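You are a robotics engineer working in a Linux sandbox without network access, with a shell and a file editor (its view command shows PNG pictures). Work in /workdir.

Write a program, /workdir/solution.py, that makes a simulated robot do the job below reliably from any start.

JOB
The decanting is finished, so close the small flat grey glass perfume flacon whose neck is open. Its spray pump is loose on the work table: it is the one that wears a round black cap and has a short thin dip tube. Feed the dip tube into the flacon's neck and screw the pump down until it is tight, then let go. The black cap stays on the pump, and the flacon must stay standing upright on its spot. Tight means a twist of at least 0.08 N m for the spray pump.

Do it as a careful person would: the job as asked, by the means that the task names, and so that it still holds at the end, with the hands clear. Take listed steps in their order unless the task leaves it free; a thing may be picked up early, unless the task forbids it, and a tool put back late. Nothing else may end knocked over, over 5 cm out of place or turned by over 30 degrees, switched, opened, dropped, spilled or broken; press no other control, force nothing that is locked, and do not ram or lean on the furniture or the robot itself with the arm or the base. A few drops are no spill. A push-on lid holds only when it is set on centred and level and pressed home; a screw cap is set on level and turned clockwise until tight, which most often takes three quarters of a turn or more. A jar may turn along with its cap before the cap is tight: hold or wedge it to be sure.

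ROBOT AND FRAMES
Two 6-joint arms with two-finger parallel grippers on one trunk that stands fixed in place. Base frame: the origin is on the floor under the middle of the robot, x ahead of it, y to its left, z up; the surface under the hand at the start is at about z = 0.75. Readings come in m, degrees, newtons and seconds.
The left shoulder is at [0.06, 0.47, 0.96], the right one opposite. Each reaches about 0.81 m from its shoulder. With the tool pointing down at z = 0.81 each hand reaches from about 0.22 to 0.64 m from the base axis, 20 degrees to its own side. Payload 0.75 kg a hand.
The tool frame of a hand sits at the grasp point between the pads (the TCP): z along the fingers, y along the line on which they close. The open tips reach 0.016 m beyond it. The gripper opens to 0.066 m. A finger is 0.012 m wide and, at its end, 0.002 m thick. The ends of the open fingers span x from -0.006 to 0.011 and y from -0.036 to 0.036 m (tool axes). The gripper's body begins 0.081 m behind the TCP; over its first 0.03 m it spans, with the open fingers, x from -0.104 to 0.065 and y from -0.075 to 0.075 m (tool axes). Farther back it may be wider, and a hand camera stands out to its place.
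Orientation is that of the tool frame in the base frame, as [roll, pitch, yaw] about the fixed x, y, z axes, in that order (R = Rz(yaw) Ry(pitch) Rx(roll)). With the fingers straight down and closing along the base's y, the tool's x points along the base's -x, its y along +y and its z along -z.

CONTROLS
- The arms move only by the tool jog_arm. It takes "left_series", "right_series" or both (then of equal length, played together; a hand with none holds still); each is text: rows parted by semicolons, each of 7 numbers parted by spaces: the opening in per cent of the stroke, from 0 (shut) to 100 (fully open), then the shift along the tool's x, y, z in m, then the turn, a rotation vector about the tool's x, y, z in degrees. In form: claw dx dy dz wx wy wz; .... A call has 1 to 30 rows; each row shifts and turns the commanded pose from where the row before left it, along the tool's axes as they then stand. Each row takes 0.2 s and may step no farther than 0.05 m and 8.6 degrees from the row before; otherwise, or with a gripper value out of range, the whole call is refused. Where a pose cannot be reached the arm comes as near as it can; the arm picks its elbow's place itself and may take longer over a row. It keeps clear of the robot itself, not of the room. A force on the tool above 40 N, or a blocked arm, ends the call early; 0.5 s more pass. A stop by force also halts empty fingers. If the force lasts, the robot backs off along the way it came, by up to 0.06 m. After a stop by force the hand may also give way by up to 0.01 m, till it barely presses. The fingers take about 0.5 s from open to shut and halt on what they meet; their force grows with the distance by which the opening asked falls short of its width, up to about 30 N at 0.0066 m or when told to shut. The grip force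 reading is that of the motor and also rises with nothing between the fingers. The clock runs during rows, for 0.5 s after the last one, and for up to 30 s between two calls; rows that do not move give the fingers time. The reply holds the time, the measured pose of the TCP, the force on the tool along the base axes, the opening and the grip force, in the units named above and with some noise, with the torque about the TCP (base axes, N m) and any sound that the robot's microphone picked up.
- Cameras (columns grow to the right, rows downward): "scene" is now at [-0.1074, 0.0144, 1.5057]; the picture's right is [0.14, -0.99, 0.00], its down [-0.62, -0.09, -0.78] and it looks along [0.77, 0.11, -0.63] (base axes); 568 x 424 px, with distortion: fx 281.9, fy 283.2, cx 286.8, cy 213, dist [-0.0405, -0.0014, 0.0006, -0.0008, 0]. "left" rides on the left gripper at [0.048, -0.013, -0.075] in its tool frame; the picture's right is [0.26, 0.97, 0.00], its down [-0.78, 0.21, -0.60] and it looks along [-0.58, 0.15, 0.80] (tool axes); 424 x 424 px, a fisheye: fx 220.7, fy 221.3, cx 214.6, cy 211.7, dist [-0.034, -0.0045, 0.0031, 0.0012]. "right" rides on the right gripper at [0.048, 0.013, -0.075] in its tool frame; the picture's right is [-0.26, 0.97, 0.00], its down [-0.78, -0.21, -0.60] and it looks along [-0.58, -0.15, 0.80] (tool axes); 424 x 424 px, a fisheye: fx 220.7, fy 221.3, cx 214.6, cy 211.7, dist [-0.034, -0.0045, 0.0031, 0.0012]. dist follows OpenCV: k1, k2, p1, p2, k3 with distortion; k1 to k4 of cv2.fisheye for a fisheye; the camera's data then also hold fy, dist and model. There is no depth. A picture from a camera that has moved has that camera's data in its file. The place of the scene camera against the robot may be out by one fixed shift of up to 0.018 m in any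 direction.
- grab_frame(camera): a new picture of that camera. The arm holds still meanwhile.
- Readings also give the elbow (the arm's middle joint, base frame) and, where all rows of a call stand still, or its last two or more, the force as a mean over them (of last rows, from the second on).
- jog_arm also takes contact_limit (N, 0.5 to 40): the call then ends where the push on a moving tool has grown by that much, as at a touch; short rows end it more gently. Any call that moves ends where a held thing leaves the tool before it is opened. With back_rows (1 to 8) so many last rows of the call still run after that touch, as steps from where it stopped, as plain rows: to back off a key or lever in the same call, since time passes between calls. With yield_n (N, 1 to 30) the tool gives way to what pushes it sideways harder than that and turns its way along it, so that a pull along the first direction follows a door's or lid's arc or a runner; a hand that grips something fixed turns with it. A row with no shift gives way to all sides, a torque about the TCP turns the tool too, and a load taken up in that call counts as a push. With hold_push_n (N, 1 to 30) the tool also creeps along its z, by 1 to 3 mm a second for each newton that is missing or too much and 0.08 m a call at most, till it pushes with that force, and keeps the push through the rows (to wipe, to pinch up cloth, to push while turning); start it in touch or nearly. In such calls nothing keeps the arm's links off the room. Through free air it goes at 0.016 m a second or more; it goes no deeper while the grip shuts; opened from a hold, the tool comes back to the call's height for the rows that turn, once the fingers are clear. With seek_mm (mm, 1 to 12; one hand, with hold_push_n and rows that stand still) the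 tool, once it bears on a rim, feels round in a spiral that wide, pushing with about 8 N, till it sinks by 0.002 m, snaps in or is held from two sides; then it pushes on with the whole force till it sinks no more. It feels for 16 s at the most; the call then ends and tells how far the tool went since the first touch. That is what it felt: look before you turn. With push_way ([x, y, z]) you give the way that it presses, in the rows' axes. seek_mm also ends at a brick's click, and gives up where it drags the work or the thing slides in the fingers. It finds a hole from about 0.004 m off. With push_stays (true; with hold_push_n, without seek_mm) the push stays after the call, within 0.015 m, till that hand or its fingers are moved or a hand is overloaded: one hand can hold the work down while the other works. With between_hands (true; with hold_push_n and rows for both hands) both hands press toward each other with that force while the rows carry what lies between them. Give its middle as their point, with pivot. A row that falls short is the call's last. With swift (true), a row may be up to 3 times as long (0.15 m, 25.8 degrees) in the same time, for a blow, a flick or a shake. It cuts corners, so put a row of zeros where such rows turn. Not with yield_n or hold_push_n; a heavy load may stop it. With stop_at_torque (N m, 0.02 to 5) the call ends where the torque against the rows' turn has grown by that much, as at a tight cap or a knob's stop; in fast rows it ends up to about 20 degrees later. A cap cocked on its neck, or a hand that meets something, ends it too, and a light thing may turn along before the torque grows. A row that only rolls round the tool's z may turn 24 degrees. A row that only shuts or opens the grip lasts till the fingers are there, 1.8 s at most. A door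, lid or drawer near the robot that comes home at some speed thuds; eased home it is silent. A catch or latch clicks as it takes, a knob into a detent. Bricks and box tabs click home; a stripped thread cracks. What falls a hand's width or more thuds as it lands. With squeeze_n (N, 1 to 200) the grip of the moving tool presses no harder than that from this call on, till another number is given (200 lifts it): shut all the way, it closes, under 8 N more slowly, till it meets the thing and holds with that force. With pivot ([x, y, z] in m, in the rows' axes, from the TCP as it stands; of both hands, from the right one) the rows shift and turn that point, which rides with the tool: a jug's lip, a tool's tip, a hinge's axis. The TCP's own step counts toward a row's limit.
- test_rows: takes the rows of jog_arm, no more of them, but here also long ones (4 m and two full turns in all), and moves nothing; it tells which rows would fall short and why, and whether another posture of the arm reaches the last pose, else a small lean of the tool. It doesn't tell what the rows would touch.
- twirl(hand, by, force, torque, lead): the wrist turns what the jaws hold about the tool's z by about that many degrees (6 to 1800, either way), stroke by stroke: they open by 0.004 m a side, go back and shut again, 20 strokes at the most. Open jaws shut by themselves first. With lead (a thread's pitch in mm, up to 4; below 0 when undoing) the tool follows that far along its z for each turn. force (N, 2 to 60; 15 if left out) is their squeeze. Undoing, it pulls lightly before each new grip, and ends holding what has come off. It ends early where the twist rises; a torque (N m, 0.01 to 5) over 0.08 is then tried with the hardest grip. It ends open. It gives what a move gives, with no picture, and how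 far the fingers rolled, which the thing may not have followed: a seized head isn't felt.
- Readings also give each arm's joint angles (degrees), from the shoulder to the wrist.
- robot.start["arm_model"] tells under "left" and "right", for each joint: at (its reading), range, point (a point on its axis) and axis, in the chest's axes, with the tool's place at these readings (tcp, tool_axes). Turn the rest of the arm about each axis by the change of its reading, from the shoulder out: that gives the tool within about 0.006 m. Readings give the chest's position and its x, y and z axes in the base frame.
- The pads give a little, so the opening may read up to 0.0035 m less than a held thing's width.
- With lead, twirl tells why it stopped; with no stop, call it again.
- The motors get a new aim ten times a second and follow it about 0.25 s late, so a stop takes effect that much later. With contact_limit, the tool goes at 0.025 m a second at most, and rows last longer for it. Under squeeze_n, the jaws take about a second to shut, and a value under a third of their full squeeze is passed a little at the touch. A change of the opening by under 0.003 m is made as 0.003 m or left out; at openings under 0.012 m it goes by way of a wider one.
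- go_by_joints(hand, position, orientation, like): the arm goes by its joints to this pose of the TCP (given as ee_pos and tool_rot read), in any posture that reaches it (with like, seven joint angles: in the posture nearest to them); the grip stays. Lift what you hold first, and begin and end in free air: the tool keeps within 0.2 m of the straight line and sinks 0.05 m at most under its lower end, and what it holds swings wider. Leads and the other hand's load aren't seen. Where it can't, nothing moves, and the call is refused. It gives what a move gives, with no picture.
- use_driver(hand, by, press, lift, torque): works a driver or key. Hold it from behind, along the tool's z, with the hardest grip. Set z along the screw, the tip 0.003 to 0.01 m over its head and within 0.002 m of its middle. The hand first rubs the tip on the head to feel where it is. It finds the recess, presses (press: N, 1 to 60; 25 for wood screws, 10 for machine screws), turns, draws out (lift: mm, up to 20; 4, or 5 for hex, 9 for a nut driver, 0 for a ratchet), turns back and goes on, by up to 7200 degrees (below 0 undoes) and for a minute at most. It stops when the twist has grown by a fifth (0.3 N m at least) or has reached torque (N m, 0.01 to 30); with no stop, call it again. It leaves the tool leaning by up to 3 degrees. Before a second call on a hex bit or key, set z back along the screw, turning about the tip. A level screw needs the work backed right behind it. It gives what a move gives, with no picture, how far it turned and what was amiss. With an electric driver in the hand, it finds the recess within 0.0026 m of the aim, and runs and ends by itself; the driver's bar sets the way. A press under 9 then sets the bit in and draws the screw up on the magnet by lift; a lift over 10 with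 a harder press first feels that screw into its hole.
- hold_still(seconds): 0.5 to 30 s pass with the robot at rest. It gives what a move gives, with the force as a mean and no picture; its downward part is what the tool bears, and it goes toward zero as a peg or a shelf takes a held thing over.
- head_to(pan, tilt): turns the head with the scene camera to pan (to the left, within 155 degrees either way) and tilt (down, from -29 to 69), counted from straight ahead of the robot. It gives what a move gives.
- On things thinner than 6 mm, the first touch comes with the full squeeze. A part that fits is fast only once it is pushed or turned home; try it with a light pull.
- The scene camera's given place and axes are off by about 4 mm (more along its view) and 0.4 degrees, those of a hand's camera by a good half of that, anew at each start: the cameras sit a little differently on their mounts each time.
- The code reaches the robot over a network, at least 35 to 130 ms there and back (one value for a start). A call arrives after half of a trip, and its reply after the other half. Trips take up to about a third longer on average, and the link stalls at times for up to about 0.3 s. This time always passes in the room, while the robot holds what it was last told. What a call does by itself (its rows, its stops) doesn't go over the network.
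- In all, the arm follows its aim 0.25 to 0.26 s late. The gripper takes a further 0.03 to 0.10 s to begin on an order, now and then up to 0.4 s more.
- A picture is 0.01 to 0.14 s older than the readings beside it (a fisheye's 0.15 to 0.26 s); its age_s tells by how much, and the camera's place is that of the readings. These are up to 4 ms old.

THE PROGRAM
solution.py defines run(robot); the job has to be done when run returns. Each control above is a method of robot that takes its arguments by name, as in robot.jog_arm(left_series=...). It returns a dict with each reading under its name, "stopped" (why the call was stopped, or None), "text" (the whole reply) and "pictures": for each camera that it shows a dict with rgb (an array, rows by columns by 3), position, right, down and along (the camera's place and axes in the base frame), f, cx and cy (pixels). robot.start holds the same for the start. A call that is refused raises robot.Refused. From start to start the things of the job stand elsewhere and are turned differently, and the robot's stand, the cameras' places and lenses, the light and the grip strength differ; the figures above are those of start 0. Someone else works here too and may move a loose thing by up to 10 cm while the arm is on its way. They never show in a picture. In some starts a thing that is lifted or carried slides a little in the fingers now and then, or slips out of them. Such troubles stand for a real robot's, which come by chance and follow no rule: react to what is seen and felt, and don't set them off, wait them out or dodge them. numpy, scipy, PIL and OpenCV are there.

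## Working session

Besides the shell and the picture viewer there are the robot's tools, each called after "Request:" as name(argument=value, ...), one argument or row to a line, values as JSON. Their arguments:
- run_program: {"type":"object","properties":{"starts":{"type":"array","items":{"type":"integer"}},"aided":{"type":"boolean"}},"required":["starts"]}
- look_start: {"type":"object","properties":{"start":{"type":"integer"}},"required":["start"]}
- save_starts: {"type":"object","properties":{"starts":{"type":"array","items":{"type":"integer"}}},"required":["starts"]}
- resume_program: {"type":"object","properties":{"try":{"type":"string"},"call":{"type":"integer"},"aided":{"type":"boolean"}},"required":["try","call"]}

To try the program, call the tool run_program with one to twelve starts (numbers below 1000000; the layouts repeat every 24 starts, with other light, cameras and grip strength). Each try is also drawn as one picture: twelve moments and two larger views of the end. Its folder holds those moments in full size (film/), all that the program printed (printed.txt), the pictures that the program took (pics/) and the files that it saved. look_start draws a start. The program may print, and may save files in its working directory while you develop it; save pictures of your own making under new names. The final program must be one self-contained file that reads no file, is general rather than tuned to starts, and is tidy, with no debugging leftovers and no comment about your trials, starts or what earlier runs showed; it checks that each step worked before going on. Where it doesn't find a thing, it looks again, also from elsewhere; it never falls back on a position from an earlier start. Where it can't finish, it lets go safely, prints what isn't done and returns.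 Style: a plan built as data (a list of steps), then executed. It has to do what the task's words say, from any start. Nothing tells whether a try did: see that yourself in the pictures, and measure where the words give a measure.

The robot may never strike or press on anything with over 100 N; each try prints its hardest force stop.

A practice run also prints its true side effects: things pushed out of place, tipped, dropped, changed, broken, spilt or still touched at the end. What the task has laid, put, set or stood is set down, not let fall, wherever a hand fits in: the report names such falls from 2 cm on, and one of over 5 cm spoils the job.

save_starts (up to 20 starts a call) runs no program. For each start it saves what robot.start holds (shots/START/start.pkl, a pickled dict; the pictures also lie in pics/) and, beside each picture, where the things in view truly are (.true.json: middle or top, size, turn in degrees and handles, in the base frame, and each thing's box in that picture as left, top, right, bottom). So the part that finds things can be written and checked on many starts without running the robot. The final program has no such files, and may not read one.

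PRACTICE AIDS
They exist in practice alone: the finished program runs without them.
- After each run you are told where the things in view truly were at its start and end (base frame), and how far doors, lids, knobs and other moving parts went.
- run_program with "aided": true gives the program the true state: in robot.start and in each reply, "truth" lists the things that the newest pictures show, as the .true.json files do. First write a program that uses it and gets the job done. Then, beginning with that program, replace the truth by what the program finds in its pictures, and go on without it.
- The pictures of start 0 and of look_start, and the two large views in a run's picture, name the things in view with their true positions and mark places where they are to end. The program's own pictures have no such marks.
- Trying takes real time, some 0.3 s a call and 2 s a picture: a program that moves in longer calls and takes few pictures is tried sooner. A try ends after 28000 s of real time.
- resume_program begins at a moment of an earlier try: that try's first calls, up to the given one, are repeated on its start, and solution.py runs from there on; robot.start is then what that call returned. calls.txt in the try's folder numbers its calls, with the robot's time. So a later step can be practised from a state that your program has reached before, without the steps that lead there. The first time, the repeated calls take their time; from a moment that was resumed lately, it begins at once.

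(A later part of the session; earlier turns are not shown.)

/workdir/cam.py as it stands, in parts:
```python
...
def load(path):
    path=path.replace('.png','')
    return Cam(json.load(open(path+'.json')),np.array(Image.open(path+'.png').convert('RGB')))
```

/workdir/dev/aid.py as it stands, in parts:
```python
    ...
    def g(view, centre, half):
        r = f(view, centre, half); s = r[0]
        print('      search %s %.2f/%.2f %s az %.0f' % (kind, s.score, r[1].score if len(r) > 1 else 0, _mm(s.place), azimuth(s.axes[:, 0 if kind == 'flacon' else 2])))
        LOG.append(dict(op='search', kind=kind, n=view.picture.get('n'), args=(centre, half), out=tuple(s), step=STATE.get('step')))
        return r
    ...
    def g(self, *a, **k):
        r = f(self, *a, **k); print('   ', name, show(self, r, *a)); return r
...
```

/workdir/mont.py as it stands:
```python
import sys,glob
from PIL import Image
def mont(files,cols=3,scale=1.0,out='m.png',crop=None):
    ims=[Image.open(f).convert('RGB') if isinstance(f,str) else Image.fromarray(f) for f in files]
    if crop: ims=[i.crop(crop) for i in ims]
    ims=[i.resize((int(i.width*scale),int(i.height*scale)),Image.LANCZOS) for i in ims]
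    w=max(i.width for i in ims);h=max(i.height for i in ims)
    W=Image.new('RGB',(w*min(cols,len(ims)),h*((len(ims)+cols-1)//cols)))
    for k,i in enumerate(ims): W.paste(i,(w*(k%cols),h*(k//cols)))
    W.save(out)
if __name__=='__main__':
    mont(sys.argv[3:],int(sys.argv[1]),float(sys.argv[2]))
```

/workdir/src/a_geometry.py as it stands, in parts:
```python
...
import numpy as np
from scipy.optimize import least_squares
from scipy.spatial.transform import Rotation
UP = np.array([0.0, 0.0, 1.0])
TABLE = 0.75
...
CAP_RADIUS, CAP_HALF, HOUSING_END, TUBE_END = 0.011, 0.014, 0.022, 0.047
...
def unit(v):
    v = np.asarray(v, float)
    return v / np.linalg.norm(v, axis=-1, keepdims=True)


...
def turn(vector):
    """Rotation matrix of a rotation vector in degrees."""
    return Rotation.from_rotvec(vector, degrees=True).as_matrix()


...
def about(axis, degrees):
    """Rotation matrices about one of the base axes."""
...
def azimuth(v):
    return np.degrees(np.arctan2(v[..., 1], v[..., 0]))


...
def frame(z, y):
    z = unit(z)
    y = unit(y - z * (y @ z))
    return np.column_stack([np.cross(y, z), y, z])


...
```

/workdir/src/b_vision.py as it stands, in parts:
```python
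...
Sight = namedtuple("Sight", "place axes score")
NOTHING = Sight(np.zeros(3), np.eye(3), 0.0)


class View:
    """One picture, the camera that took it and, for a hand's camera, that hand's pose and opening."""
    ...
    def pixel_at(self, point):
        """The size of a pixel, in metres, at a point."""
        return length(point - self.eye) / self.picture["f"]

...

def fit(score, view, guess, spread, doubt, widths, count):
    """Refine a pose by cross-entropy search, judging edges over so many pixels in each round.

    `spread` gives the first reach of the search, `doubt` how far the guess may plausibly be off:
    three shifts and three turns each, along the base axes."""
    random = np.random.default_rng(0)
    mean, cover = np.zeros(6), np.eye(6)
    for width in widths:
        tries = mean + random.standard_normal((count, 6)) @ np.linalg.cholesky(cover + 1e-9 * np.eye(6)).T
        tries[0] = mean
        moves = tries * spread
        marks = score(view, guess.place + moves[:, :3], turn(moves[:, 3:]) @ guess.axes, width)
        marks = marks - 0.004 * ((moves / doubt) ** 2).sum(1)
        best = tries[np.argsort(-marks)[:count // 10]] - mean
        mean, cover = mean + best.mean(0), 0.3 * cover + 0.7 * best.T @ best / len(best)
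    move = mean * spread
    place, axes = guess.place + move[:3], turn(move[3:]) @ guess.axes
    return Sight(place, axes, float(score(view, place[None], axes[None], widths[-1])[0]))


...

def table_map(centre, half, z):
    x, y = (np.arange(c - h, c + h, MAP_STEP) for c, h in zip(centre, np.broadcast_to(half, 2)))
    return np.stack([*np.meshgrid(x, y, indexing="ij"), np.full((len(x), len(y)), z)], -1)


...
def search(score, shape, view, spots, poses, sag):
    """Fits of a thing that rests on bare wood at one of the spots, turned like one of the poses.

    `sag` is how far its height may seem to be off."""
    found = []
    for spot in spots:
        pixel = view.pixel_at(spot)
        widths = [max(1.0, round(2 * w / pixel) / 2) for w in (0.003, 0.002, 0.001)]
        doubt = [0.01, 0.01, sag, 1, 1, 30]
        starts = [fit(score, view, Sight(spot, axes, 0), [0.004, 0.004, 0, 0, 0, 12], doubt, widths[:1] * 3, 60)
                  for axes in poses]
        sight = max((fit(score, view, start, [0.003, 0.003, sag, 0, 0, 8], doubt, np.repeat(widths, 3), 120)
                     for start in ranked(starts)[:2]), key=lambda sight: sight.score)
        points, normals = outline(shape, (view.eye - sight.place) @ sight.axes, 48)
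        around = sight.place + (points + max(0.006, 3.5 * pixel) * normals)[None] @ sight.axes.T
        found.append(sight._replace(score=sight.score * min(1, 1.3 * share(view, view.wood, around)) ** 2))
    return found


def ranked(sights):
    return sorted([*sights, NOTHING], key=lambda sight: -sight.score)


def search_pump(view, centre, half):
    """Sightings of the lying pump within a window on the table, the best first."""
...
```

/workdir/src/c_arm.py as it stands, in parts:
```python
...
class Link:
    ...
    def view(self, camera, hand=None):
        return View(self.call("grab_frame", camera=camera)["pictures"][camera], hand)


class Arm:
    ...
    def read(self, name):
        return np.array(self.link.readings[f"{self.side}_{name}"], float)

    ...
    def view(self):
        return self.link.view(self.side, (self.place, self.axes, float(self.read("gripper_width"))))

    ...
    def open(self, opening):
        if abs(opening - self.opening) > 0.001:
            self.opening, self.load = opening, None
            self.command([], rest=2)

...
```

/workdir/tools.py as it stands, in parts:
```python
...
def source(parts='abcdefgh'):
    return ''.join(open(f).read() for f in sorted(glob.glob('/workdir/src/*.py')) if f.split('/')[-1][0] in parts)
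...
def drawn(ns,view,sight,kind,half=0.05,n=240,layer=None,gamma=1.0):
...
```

```bash
cd /workdir; cat dev/exph.py dev/exp2.py dev/exp3.py dev/exp4.py; for r in 013 014 015 016 017; do echo "--- $r"; head -c 2600 runs/${r}_start22/printed.txt; done
```

```text
def see_pump(H,c,a,wide=True):
    V=View(H.look()); R=frame(a,V.c.p-c); p=c
    if wide: p,R,s=fit(pump_score,V,p,R,np.diag([.008,.008,.004,.5,.5,5]),np.diag([.02,.02,.01,3,3,20]),widths=(8,8,6,6,4,4))
    p,R,s=fit(pump_score,V,p,R,np.diag([.002,.002,.003,2,2,3]),np.diag([.02,.02,.01,4,4,20]))
    print(' pump',p,R[:,2],np.round(s,2),'tool',(H.R.T@(p-H.p)*1000).round(1),H.R.T@R[:,2]); return p,R[:,2]
def show(st):
    for n in ('small perfume flacon','round flacon cap','spray pump'):
        t=truth(st,n); print('    T',n[:14],t and (t['centre'],t['yaw'],t['tilt']),end='')
    print()
def pick(H,c,a,alpha,deep):
    for k,h in enumerate((0.045,0.018,0)):
        R=lean(np.degrees(np.arctan2(a[1],a[0])),alpha,True); p=c-R[:,2]*deep+UP*h
        if k==0: H.swing(p+UP*0.03,R)
        H.to(p,R,tol=0.0015 if h else 0.001)
        c,a=see_pump(H,c,a,k==0)
    r=H.grip(0,squeeze_n=20); print('grip',H.get('gripper_width'),H.get('grip_force'))
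    H.to(H.p+UP*0.025); c,a=see_pump(H,c+UP*0.025,a,False); show(H.st)
    return H.R.T@(c-H.p),H.R.T@a
def extra(r):
    ks=('time','left_','right_','chest','head','left joints','right joints')
    return [l for l in r['text'].split('\n') if not l.startswith(ks)]
def run(robot):
    st={'r':robot.start,'truth':robot.start.get('truth')}; L=Arm(robot,'left',st); A=Arm(robot,'right',st); H=L; H.claw=0
    def back(q6):
        H.grip(0.034,still=2); q=H.q; q[5]=q6; H.follow([q],still=1)
        c,a=see_pump(H,H.p+H.R[:,2]*0.009,-UP,False); c=c-H.R@[-0.001,0.002,0]; c[2]=0.8175
        H.to(c,tol=0.001); H.grip(0,squeeze_n=30)
    def push(F):
        p0=H.p; J=H.K.fk(H.q,True)[0]; tau=-J[2]; base=H.q+H.mid+PLAY*np.sign(tau); k=np.array([5,5.4,7,1,1,1.])
        base=np.where(np.abs(tau)>0.05,base,H.qc)
        H.command([base+tau*F/k],still=1); print('push',F,H.get('ft_force'),(H.p-p0)*1000,H.qc-H.q)
    def turn(d,**kw):
        rows=['0 0 0 0 0 0 %.3f'%(d/abs(d)*kw.get('rate',20))]*int(abs(d)/kw.pop('rate',20)); q0=H.q
        r=st['r']=robot.jog_arm(left_series=';'.join(rows),**kw); q=H.q
        H.qc[5]=q[5]
        print('turn',d,kw,'went',(q-q0)[5].round(1),H.get('ft_force'),H.get('ft_torque')[2],extra(r))
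    def relax(): H.command([np.r_[(H.q+H.mid)[:5],H.qc[5]]])
    back(45); push(24); A.look(); show(st)
    for T in (0.04,0.07,0.10,0.14,0.2):
        turn(-2,rate=2); turn(32,rate=4,stop_at_torque=T); A.look(); show(st)
        if H.get('ft_force')[2]<16: push(24)
    for k in range(2):
        if k: back(-160); push(18)
        turn(-int((40-H.q[5])/20)*20); A.look(); show(st)
        relax()
    back(-160); push(18); turn(-120); A.look(); show(st); relax()
    H.to(H.p+UP*0.012); A.look(); show(st)
def run(robot):
    st={'r':robot.start,'truth':robot.start.get('truth')}; L=Arm(robot,'left',st); A=Arm(robot,'right',st); H=L; H.claw=0
    def yaws():
        A.look(); a=truth(st,'small perfume flacon'); b=truth(st,'round flacon cap'); print('     flacon',a['centre'],a['yaw'],a['tilt'],'cap',b['centre'],b['yaw'])
    def push(F):
        p0=H.p; J=H.K.fk(H.q,True)[0]; tau=-J[2]; base=H.q+H.mid+PLAY*np.sign(tau); k=np.array([5,5.4,7,1,1,1.])
        base=np.where(np.abs(tau)>0.05,base,H.qc); t=base+tau*F/k; t[5]=H.qc[5]
        H.command([t],still=1); print('push',F,H.get('ft_force'),((H.p-p0)*1000).round(1))
    def state():
        return '%.2f/%.2f'%((H.qc-H.q)[5],H.get('ft_torque')@H.R[:,2])
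    def turn(d,rate,T):
        rows=['%.1f 0 0 0 0 0 %.3f'%(H.claw,rate)]*int(d/rate); q0=H.q
        r=st['r']=robot.jog_arm(left_series=';'.join(rows),stop_at_torque=T); q=H.q
        if r['stopped']: H.qc=q; H.side[:]=0
        else: H.qc[5]-=rate*int(d/rate)
        print('  turn rate',rate,'T',T,'went',(q0-q)[5].round(1),state(),'Fz',H.get('ft_force')[2],(r['stopped'] or '')[:18],r.get('sound',''))
    def relax(): H.command([np.r_[(H.q+H.mid)[:5],H.qc[5]]])
    def back():
        q=H.qc.copy(); q[5]=150; H.command([q],still=1)
    H.grip(0.034,still=2); q0=H.qc.copy()
    for rate in (24,):
        for T in (0.02,0.04,0.07): back(); turn(144,rate,T)
    for rate,d,T in ((24,144,0.12),(24,144,0.08),(24,144,0.05),(5,120,0.05),(5,120,0.025)):
        back(); H.grip(0,squeeze_n=200); push(24); turn(d,rate,T); yaws(); H.command([np.r_[q0[:5],H.qc[5]]]); H.grip(0.034,still=2)
def run(robot):
    st={'r':robot.start,'truth':robot.start['truth']}; L=Arm(robot,'left',st); A=Arm(robot,'right',st); log=[]
    def shot(H):
        r=robot.grab_frame(camera=H.h); d=dict(r['pictures'][H.h]); log.append((H.h,H.q,H.qc.copy(),H.p,H.R,d,r['truth']))
    for H,O,sg in ((A,L,-1),(L,A,1)):
        O.swing([0.22,-sg*0.36,1.08],lean(sg*35,10))
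        shot(H)
        for p,az,t in (([0.40,0,0.90],-50,5),([0.40,0,0.90],-50,30),([0.40,0,0.90],-50,55),([0.40,0,0.90],-10,55),([0.40,0,0.90],-10,30),([0.40,0,0.90],-90,30),([0.40,0,0.90],-90,55),
                       ([0.30,0.1,0.90],-50,55),([0.30,0.1,0.90],-50,10),([0.30,0.1,0.90],10,2),([0.30,0.1,0.90],-110,2),([0.45,-0.05,0.90],-50,25),([0.45,-0.05,0.88],-50,25),([0.45,-0.05,0.90],-50,25),([0.40,0,0.90],-50,5)):
            H.swing(np.array(p)*[1,sg,1],lean(az*sg,t)); shot(H)
        H.to(H.p+[-0.05,sg*0.1,0.12])
    pickle.dump(log,open('log.pkl','wb'))
--- 013
 pump [0.3139 0.0476 0.8079] [ 0.0612 -0.0068 -0.9981] [ 0.65 -0.13] tool [6.4 3.7 8.7] [-0.0539  0.0003  0.9985]
   to left [0.3125 0.0459 0.8175] first [ 0.8 -0.5 -2.6] n 1 last [-0.1  0.3  0.9] [-0.1 -0.3 -0.3]
push 24 [ 3.  -6.  18.9] [ 0.   0.5 -0.3] [ 0.0585  3.1812  1.0238 -0.1208  0.5205  0.4977]
    T small perfume  ([0.311, 0.038, 0.776], 13.0, 0)    T round flacon c ([0.311, 0.038, 0.809], 50.0, 1)    T spray pump None
turn -2 {} went 1.4 [ 1.9 -5.1 20. ] -0.08 []
turn 32 {'stop_at_torque': 0.04} went -30.3 [ 4.9 -8.8  2.6] -0.1 ['stopped in row 8 (left hand): the torque grew by the amount asked; the commanded pose is now the measured one']
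    T small perfume  ([0.31, 0.038, 0.776], 13.0, 0)    T round flacon c ([0.31, 0.038, 0.809], 28.0, 0)    T spray pump None
push 24 [ 1.6 -2.7  1.3] [0.  0.  0.1] [ 0.081   3.178   1.0958 -0.0624  0.3953 -0.1559]
turn -2 {} went 1.8 [ 0.5 -1.9  1.9] -0.08 []
turn 32 {'stop_at_torque': 0.07} went -31.0 [ 4.8 -6.6  2. ] 0.04 []
    T small perfume  ([0.309, 0.037, 0.776], -2.0, 0)    T round flacon c ([0.309, 0.037, 0.809], 0.0, 1)    T spray pump None
push 24 [ 3.5 -5.7  2.6] [ 0.  -0.1  0.1] [ 0.0676  3.1706  1.1098 -0.1953  0.4895  0.0978]
turn -2 {} went 1.2 [ 0.6 -1.6  1.3] -0.08 []
turn 32 {'stop_at_torque': 0.1} went -31.3 [ 3.4 -6.6  2.3] 0.04 []
    T small perfume  ([0.307, 0.036, 0.776], -15.0, 0)    T round flacon c ([0.306, 0.036, 0.809], -31.0, 1)    T spray pump None
push 24 [ 2.5 -7.6  2. ] [0. 0. 0.] [ 0.0027  3.1673  1.0979 -0.2989  0.5563  0.0561]
turn -2 {} went 1.3 [ 2.6 -6.5  2.1] -0.05 []
turn 32 {'stop_at_torque': 0.14} went -31.0 [-1.2  1.6  1.7] 0.1 []
    T small perfume  ([0.305, 0.038, 0.776], -28.0, 1)    T round flacon c ([0.305, 0.038, 0.809], -60.0, 1)    T spray pump None
push 24 [ 3.8 -6.8  2.5] [0.4 0.1 0. ] [-0.0163  3.179   1.0655 -0.101   0.2713  0.0014]
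turn -2 {} went 1.1 [-6.5  8.5  1.1] 0.0 []
turn 32 {'stop_at_torque': 0.2} went -31.2 [-1.4 -0.5  1.4] 0.01 []
    T small perfume  ([0.305, 0.039, 0.777], -56.0, 1)    T round flacon c ([0.304, 0.039, 0.809], -90.0, 2)    T spray pump None
push 24 [-5.5  6.8 -0.3] [ 0.  -0.1  0. ] [-0.003   3.1577  1.11   -0.2004  0.1597 -0.0022]
turn -140 {} went 139.0 [-1.6  2.8  0.7] -0.15 []
    T small perfume  ([0.312, 0.039, 0.776], 81.0, 1)    T round flacon c ([0.312, 0.039, 0.809], 49.0, 2)    T spray pump None
 pump [0.3171 0.0387 0.8041] [-0.0086  0.0642 -0.9979] [ 0.77 -0.19] tool [-1.6  1.4 31. ] [-0.0958 -0.0514  0.9941]
   to left [0.3191 0.0396 0.8175] first [ 4.2 -6.  19.4] n 3 last [-0.9  1.  -1.6] [-0.   0.1 -0.1]--- 014
 pump [0.326  0.0435 0.7956] [ 0.1427  0.1826 -0.9728] [0.05 0.6 ] tool [-6.1 -2.9 20.9] [-0.2185  0.0499  0.9746]
   to left [0.3265 0.0413 0.8175] first [-0.4 -1.5  3.9] n 3 last [ 0.  -0.7  0.2] [-0.   0.4  0.2]
push 26 [ 4.3 -6.1 19.8] [ 0.5  0.7 -2.4]
    T small perfume  ([0.318, 0.028, 0.776], 6.0, 1)    T round flacon c ([0.318, 0.029, 0.809], 43.0, 1)    T spray pump None
turn -1 {} went 0.7 lag 0.96 [ 6.6 -7.9 20.7] tz 0.012 []
turn 32 {'stop_at_torque': 0.05} went -25.1 lag 0.0 [ 5.  -8.7  1.3] tz 0.121 ['stopped in row 8 (left hand): the torque grew by the amount asked; the commanded pose is now the measured one']
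    T small perfume  ([0.316, 0.031, 0.776], 3.0, 2)    T round flacon c ([0.316, 0.033, 0.809], 30.0, 2)    T spray pump None
push 26 [ 2.5 -3.2 21.5] [-0.1  0.1 -2.3]
turn -1 {} went 1.1 lag -0.5 [-3.   4.3 19.8] tz -0.002 []
turn 32 {'stop_at_torque': 0.08} went -31.6 lag -0.95 [-3.4  2.4 22. ] tz -0.111 []
    T small perfume  ([0.314, 0.035, 0.776], -2.0, 1)    T round flacon c ([0.314, 0.036, 0.809], 0.0, 1)    T spray pump None
turn -1 {} went 0.2 lag -0.15 [-4.1  3.6 21.6] tz 0.029 []
turn 32 {'stop_at_torque': 0.11} went -30.9 lag -1.23 [-2.1 -0.9 24.5] tz -0.148 []
    T small perfume  ([0.313, 0.038, 0.776], -5.0, 0)    T round flacon c ([0.313, 0.038, 0.809], -31.0, 0)    T spray pump None
turn -1 {} went 0.1 lag -0.31 [-2.4 -1.1 24.3] tz -0.019 []
turn 32 {'stop_at_torque': 0.15} went -31.3 lag -1.01 [-5.4  1.8 25.6] tz -0.136 []
    T small perfume  ([0.314, 0.039, 0.776], -6.0, 0)    T round flacon c ([0.314, 0.039, 0.809], -62.0, 0)    T spray pump None
turn -1 {} went -0.0 lag -0.01 [-3.3 -3.5 26.2] tz 0.048 []
turn 32 {'stop_at_torque': 0.2} went -30.6 lag 0.0 [-1.2 -0.3  2.5] tz 0.06 ['stopped in row 11 (left hand): the torque grew by the amount asked; the commanded pose is now the measured one']
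    T small perfume  ([0.315, 0.039, 0.776], -8.0, 0)    T round flacon c ([0.315, 0.039, 0.809], -93.0, 0)    T spray pump None
push 26 [ 2.2 -3.2 30.5] [0.4 0.3 0. ]
turn -20 {} went 19.8 lag 0.06 [-1.5  0.4  0.5] tz 0.07 []
turn 20 {} went -19.4 lag -0.49 [-1.5  1.   1.8] tz -0.059 []
turn -1 {} went 0.5 lag 0.01 [-1.3  0.   3.4] tz 0.051 []
turn 32 {'stop_at_torque': 0.02} went -31.4 lag -0.61 [ 2.9 -6.6  5.1] tz -0.042 []
time: 266.8
left_ee_pos: [0.3157, 0.0359, 0.8112]
left_tool_rot: [-179.7, 0.7, 6.3]
left_ft_force: [-2.6, 3.6, -0.6]
left_mean force: [-1.8, 4.09, 0.61]
left_ft_torque: [-0.23, -0.06, 0.01]
left_gripper_width: 0.0
left_grip_force: 26.1
left_joint angles: [59.3, 40.4, 0.0, 77.2, 0.5, 62.9, -114.6]
le--- 015
  resync right None [  2.5888 -10.0804   7.1631   6.1114  -1.2481  -4.5965]
[  58.9954   39.0311   78.9291   -0.4793   62.3238 -154.5903]
turn 6 0.32/0.03 -0.03/-0.10 0.10/-0.08 0.50/-0.01 w0.65/0.05 w0.69/-0.00 w0.69/0.05 w0.70/-0.00 Fz -1.8 grip 0.5
turn -6 0.96/0.07 0.67/-0.01 0.89/-0.03 0.88/0.12 w0.80/0.09 w0.80/0.07 w0.81/0.11 w0.82/0.08 Fz -1.4 grip 0.0
     flacon [0.318, 0.035, 0.777] 8.0 1 cap [0.317, 0.035, 0.809] 44.0
push 14 [  6.9 -11.   15.3] [ 0.5  0.6 -0.7]
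turn 6 0.18/-0.01 0.17/0.00 0.62/-0.02 0.28/-0.10 0.37/-0.03 Fz 15.8 grip 33.5
     flacon [0.318, 0.036, 0.776] 7.0 0 cap [0.318, 0.036, 0.809] 15.0
push 24 [ 1.1 -0.3 21.6] [ 0.   0.2 -0.2]
turn 6 0.28/-0.08 0.28/-0.07 0.32/-0.11 0.33/-0.14 0.01/-0.12 w0.06/-0.14 w0.10/-0.11 w0.10/-0.12 w0.08/-0.10 Fz 18.8 grip 32.9
     flacon [0.318, 0.036, 0.776] 6.0 0 cap [0.318, 0.036, 0.809] -14.0
push 33 [ 2.1 -5.9 21.4] [-0.4  0.5 -4.5]
turn 6 0.08/-0.05 0.28/-0.08 0.17/-0.07 0.20/-0.12 0.18/-0.05 Fz 22.7 grip 32.5
     flacon [0.317, 0.036, 0.776] 5.0 0 cap [0.317, 0.036, 0.809] -43.0
push 24 [-5.4 10.2 18.8] [-0.1  0.  -0.1]
turn 6 -0.60/-0.20 -0.61/-0.28 -0.79/-0.27 -0.62/-0.34 Fz 22.9 grip 4.8
     flacon [0.316, 0.035, 0.776] -3.0 0 cap [0.316, 0.035, 0.809] -52.0
turn 6 -0.68/-0.26 -0.63/-0.23 -0.52/-0.14 -0.43/-0.19 Fz 17.7 grip 5.5
     flacon [0.314, 0.036, 0.776] -13.0 0 cap [0.314, 0.036, 0.809] -61.0
turn 6 -0.43/-0.19 -0.51/-0.23 -0.83/-0.30 -0.50/-0.28 Fz 18.9 grip 4.0
     flacon [0.312, 0.037, 0.776] -17.0 1 cap [0.312, 0.038, 0.809] -65.0
turn 6 -0.51/-0.27 -0.40/-0.25 -0.70/-0.23 -0.52/-0.23 Fz 24.1 grip 4.8
     flacon [0.312, 0.04, 0.776] -20.0 0 cap [0.312, 0.04, 0.809] -70.0
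turn 6 -0.59/-0.23 -0.80/-0.29 -0.57/-0.36 -0.90/-0.34 Fz 25.0 grip 8.2
     flacon [0.313, 0.042, 0.776] -25.0 0 cap [0.313, 0.042, 0.809] -74.0
turn 6 0.02/-0.08 0.29/-0.08 0.41/0.01 Fz -2.5 grip 0.2
turn -6 1.16/0.11 1.01/0.06 0.99/0.11 Fz -1.1 grip 0.1
--- 016
turn 10 0.16/-0.08 0.32/-0.12 0.17/-0.09 0.10/-0.11 0.41/-0.11 0.29/-0.13 0.16/-0.10 0.19/-0.09 0.76/-0.03 0.19/-0.11 Fz -1.0 q6 50.0
turn -10 0.49/-0.01 1.31/0.09 1.08/0.03 1.08/0.14 0.88/0.07 1.00/0.10 1.09/0.10 1.10/0.07 1.11/0.09 1.42/0.06 Fz -0.7 q6 148.8
     flacon [0.318, 0.04, 0.776] 12.0 0 cap [0.318, 0.04, 0.809] 49.0
push 12 [ 3.9 -5.3 12.3] [0.1 0.3 0. ]
turn 10 0.06/-0.08 0.30/-0.15 0.47/-0.08 0.25/-0.16 0.35/-0.15 Fz 16.3 q6 99.9
     flacon [0.319, 0.039, 0.776] 10.0 0 cap [0.318, 0.039, 0.809] 0.0
push 24 [-3.8  5.6 18.6] [0.  0.3 0.1]
turn 10 0.47/-0.07 0.25/-0.06 0.38/-0.08 0.55/-0.05 0.49/-0.04 Fz 23.5 q6 49.7
     flacon [0.32, 0.037, 0.776] 9.0 0 cap [0.319, 0.037, 0.809] -49.0
push 36 [ 5.1 -7.6 32.6] [ 0.2  0.  -0.1]
turn 10 0.26/-0.08 0.30/-0.07 0.31/-0.12 0.18/-0.06 0.26/-0.03 Fz 25.3 q6 -0.1
     flacon [0.32, 0.036, 0.776] 8.0 0 cap [0.32, 0.036, 0.808] -91.0
turn -0.3 0.55/-0.01 0.79/0.06 0.98/0.10 0.98/0.11 Fz 22.4 q6 0.4
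turn 0.3 0.59/0.08 0.43/0.00 0.20/0.01 0.49/-0.05 0.23/0.00 0.38/-0.03 Fz 23.3 q6 -0.8
     flacon [0.32, 0.035, 0.776] 8.0 0 cap [0.319, 0.035, 0.809] -91.0
--- 017
  turn rate 24 T 0.02 went 142.9 -0.34/0.02 Fz -2.7  
  turn rate 24 T 0.04 went 143.2 -0.06/-0.07 Fz -0.2  
  turn rate 24 T 0.07 went 143.2 -0.34/-0.02 Fz -0.1  
push 24 [  7.7 -10.5  19.9] [ 0.   0.6 -0.9]
  turn rate 24 T 0.12 went 70.7 0.00/0.12 Fz 3.3 stopped in row 4 ( 
     flacon [0.321, 0.038, 0.776] 2.0 0 cap [0.321, 0.038, 0.809] -9.0
push 24 [ 5.1 -8.5 21.2] [ 0.8  1.  -2.1]
  turn rate 24 T 0.08 went 65.4 0.00/0.08 Fz 1.1 stopped in row 4 ( 
     flacon [0.315, 0.039, 0.776] -27.0 0 cap [0.315, 0.039, 0.809] -58.0
push 24 [ 5.9 -6.8 20.8] [ 1.5  1.7 -2.6]
  turn rate 24 T 0.05 went 49.9 0.00/0.08 Fz 2.4 stopped in row 3 ( 
     flacon [0.312, 0.036, 0.776] -45.0 0 cap [0.311, 0.036, 0.809] -93.0
push 24 [ 4.3 -6.2 26.5] [ 0.   0.3 -1.4]
  turn rate 5 T 0.05 went 6.1 0.00/0.14 Fz 2.8 stopped in row 3 ( 
     flacon [0.315, 0.037, 0.776] -44.0 0 cap [0.314, 0.037, 0.809] -98.0
push 24 [ 1.3 -2.1 24.2] [ 0.1  0.4 -0.5]
  turn rate 5 T 0.025 went 4.7 0.00/0.13 Fz 3.9 stopped in row 3 ( 
     flacon [0.315, 0.038, 0.776] -44.0 0 cap [0.314, 0.038, 0.809] -104.0
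```

```bash
cd /workdir; python - <<'E'
s=open('src/b_vision.py').read()
a=s.index('def fit('); b=s.index('def table_map')
s=s[:a]+'''def fit(score, view, guess, moves, doubt, widths, count):
    """Refine a pose by cross-entropy search, judging edges over so many pixels in each round.

    Each row of `moves` is a shift and a turn that span the search at first; `doubt` tells for
    each of them how many times as far the guess may plausibly be off."""
    random = np.random.default_rng(0)
    mean, cover = np.zeros(6), np.eye(6)
    for width in widths:
        tries = mean + random.standard_normal((count, 6)) @ np.linalg.cholesky(cover + 1e-9 * np.eye(6)).T
        tries[0] = mean
        shifts, turns = np.hsplit(tries @ moves, 2)
        marks = score(view, guess.place + shifts, turn(turns) @ guess.axes, width)
        marks = marks - 0.004 * ((tries / doubt) ** 2).sum(1)
        best = tries[np.argsort(-marks)[:count // 10]] - mean
        mean, cover = mean + best.mean(0), 0.3 * cover + 0.7 * best.T @ best / len(best)
    place, axes = guess.place + mean @ moves[:, :3], turn(mean @ moves[:, 3:]) @ guess.axes
    return Sight(place, axes, float(score(view, place[None], axes[None], widths[-1])[0]))


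def refine(score, view, guess, shift, lean, spin=0.0, depth=0.0, pitch=0.0):
    """Fit a thing that is known to about `shift` metres across the line of sight and `depth` along it.

    In degrees, it may `lean` sideways, `pitch` toward the camera and `spin` about the vertical."""
    across, upward, along = frame(guess.place - view.eye, UP).T
    moves = block_diag([shift * across, shift * upward, depth * along],
                       [lean * np.cross(across, UP), pitch * across, spin * UP])
    first = max(1.5, 0.8 * shift / view.pixel_at(guess.place))
    widths = np.round(2 * np.geomspace(first, 1.5, 4)) / 2
    return fit(score, view, guess, moves, [2, 2, 2, 2, 1, 2], [*np.repeat(widths, 3), 1.5, 1.5], 240)


'''+s[b:]
s=s.replace('''        doubt = [0.01, 0.01, sag, 1, 1, 30]
        starts = [fit(score, view, Sight(spot, axes, 0), [0.004, 0.004, 0, 0, 0, 12], doubt, widths[:1] * 3, 60)
                  for axes in poses]
        sight = max((fit(score, view, start, [0.003, 0.003, sag, 0, 0, 8], doubt, np.repeat(widths, 3), 120)
                     for start in ranked(starts)[:2]), key=lambda sight: sight.score)
''','''        rough, fine = np.diag([0.004, 0.004, 0, 0, 0, 12]), np.diag([0.003, 0.003, sag, 0, 0, 8])
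        starts = [fit(score, view, Sight(spot, axes, 0), rough, 2.5, widths[:1] * 3, 60) for axes in poses]
        sight = ranked(fit(score, view, start, fine, [3.3, 3.3, 1, 1, 1, 3.8], np.repeat(widths, 3), 120)
                       for start in ranked(starts)[:2])[0]
''')
s=s.replace('''def ranked(sights):
    return sorted([*sights, NOTHING], key=lambda sight: -sight.score)


''','')
s=s.replace('''NOTHING = Sight(np.zeros(3), np.eye(3), 0.0)
''','''NOTHING = Sight(np.array([0.4, 0.0, TABLE]), np.eye(3), 0.0)


def ranked(sights):
    return sorted([*sights, NOTHING], key=lambda sight: -sight.score)
''')
open('src/b_vision.py','w').write(s)
s=open('src/a_geometry.py').read()
s=s.replace("from scipy.optimize","from scipy.linalg import block_diag\nfrom scipy.optimize")
open('src/a_geometry.py','w').write(s)
E
cat > t_v.py <<'E'
from tools import *
import sys
exec(source('ab'))
ims=[]
for run,ns in [('021_start26',[(60,61),(67,68),(70,71),(73,74),(79,80)]),('021_start28',[(65,66),(72,73),(79,80),(82,83),(90,91)])]:
    L,P=pickle.load(open(f'runs/{run}/log.pkl','rb'))
    st={}
    for k,(a,b) in enumerate(ns):
        place,axes,_=P[a]['hand']; out=[]
        T=P[a]['truth']; m=T['F'][0]+0.026*UP; ax=unit(T['P'][0]-T['C'][0]); S=(m-T['C'][0])@ax
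        shown=TUBE_END if S>0.047 else S-0.003
        for j,n in enumerate((a,b)):
            v=View(P[n],P[n]['hand'])
            if k==0:
                f=Sight(*[l for l in L if l['n']==n and l['kind']=='flacon'][0]['guess'])
                f=f._replace(axes=about('z',azimuth(f.axes[:,0])))
                f=refine(flacon_score,v,f,0.004,2,3,0.004,2)
                if j==0: g=Sight(*[l for l in L if l['n']==n and l['kind']=='pump'][0]['guess']); rel=g.place-f.place; g0=g
                else: g=g0._replace(place=f.place+rel)
                p=refine(pump_score,v,g,0.002 if j==0 else 0.005,4)
            else:
                f,l=st[j]; f=refine(flacon_score,v,f,0.0015,0.5,1)
                p=refine(partial(pump_score,shown=shown),v,Sight(place+axes@l.place,axes@l.axes,0),0.0006,0.5 if shown<0.047 else 1.5)
            st[j]=f,Sight((p.place-place)@axes,axes.T@p.axes,0)
            nrm=unit(np.cross(p.place-v.eye,p.axes[:,2]))
            e=nrm@(f.place-p.place); t=np.degrees(nrm@f.axes[:,2])
            nt=unit(np.cross(p.place-v.eye,ax)); 
            out.append('f%.2f p%.2f e %5.1f (%5.1f) t %5.1f (%5.1f) s %5.1f'%(f.score,p.score,e*1e3,nt@(m-T['C'][0])*1e3,t,np.degrees(nt[2]),np.linalg.lstsq(np.c_[p.axes[:,2],v.eye-f.place],v.eye-p.place,rcond=None)[0][0]*1e3))
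            im=drawn(globals(),v,f._replace(),'flacon',0.05,300); 
            ims.append(im); 
        print(run,a,' | '.join(out),'S %.0f'%(S*1e3))
mont(ims[:4]+ims[6:8]+ims[10:14]+ims[16:18],6,0.85)
E
python t_v.py
```

```text
021_start26 60 f0.74 p1.02 e  -0.2 ( -1.1) t   0.6 (  1.7) s  61.5 | f0.59 p0.91 e   3.6 (  2.7) t   1.1 ( -2.1) s  65.6 S 63
021_start26 67 f0.78 p0.99 e   2.5 (  1.9) t   0.6 (  1.7) s  54.2 | f0.60 p0.93 e   2.0 (  0.1) t   0.9 ( -2.1) s  56.0 S 57
021_start26 70 f0.68 p0.90 e   0.6 (  0.3) t   0.2 (  1.6) s  40.5 | f0.60 p0.85 e   1.6 ( -0.3) t   1.1 ( -2.1) s  44.2 S 43
021_start26 73 f0.49 p0.94 e   0.7 (  0.7) t   0.8 (  1.7) s  24.1 | f0.54 p0.55 e  -1.2 ( -2.1) t   0.9 ( -2.2) s  25.6 S 27
021_start26 79 f0.50 p0.46 e  -2.8 ( -3.4) t   1.7 (  1.7) s  19.3 | f0.51 p0.37 e  -0.2 ( -0.6) t  -0.0 ( -2.1) s  29.4 S 22
021_start28 65 f0.40 p0.58 e  10.8 ( -0.1) t  -5.3 (  0.5) s  49.5 | f0.72 p0.94 e   1.9 (  2.0) t  -7.8 ( -6.7) s  52.3 S 50
021_start28 72 f0.38 p0.60 e  10.5 (  0.0) t  -3.9 (  0.5) s  48.5 | f0.72 p0.94 e  -0.0 ( -0.0) t  -8.7 ( -6.7) s  53.0 S 50
021_start28 79 f0.38 p0.58 e  11.3 (  0.0) t  -3.9 (  0.4) s  47.8 | f0.71 p0.95 e   0.2 ( -0.1) t  -8.8 ( -6.7) s  52.4 S 49
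021_start28 82 f0.25 p0.62 e   9.9 (  0.6) t  -4.5 (  2.7) s  36.3 | f0.72 p0.92 e  -0.6 ( -0.6) t  -9.4 ( -7.1) s  38.3 S 37
021_start28 90 f0.22 p0.60 e   7.1 ( -0.0) t  -5.3 (  2.8) s  22.2 | f0.68 p0.41 e   1.4 (  1.6) t -10.5 ( -7.1) s  23.1 S 22
```

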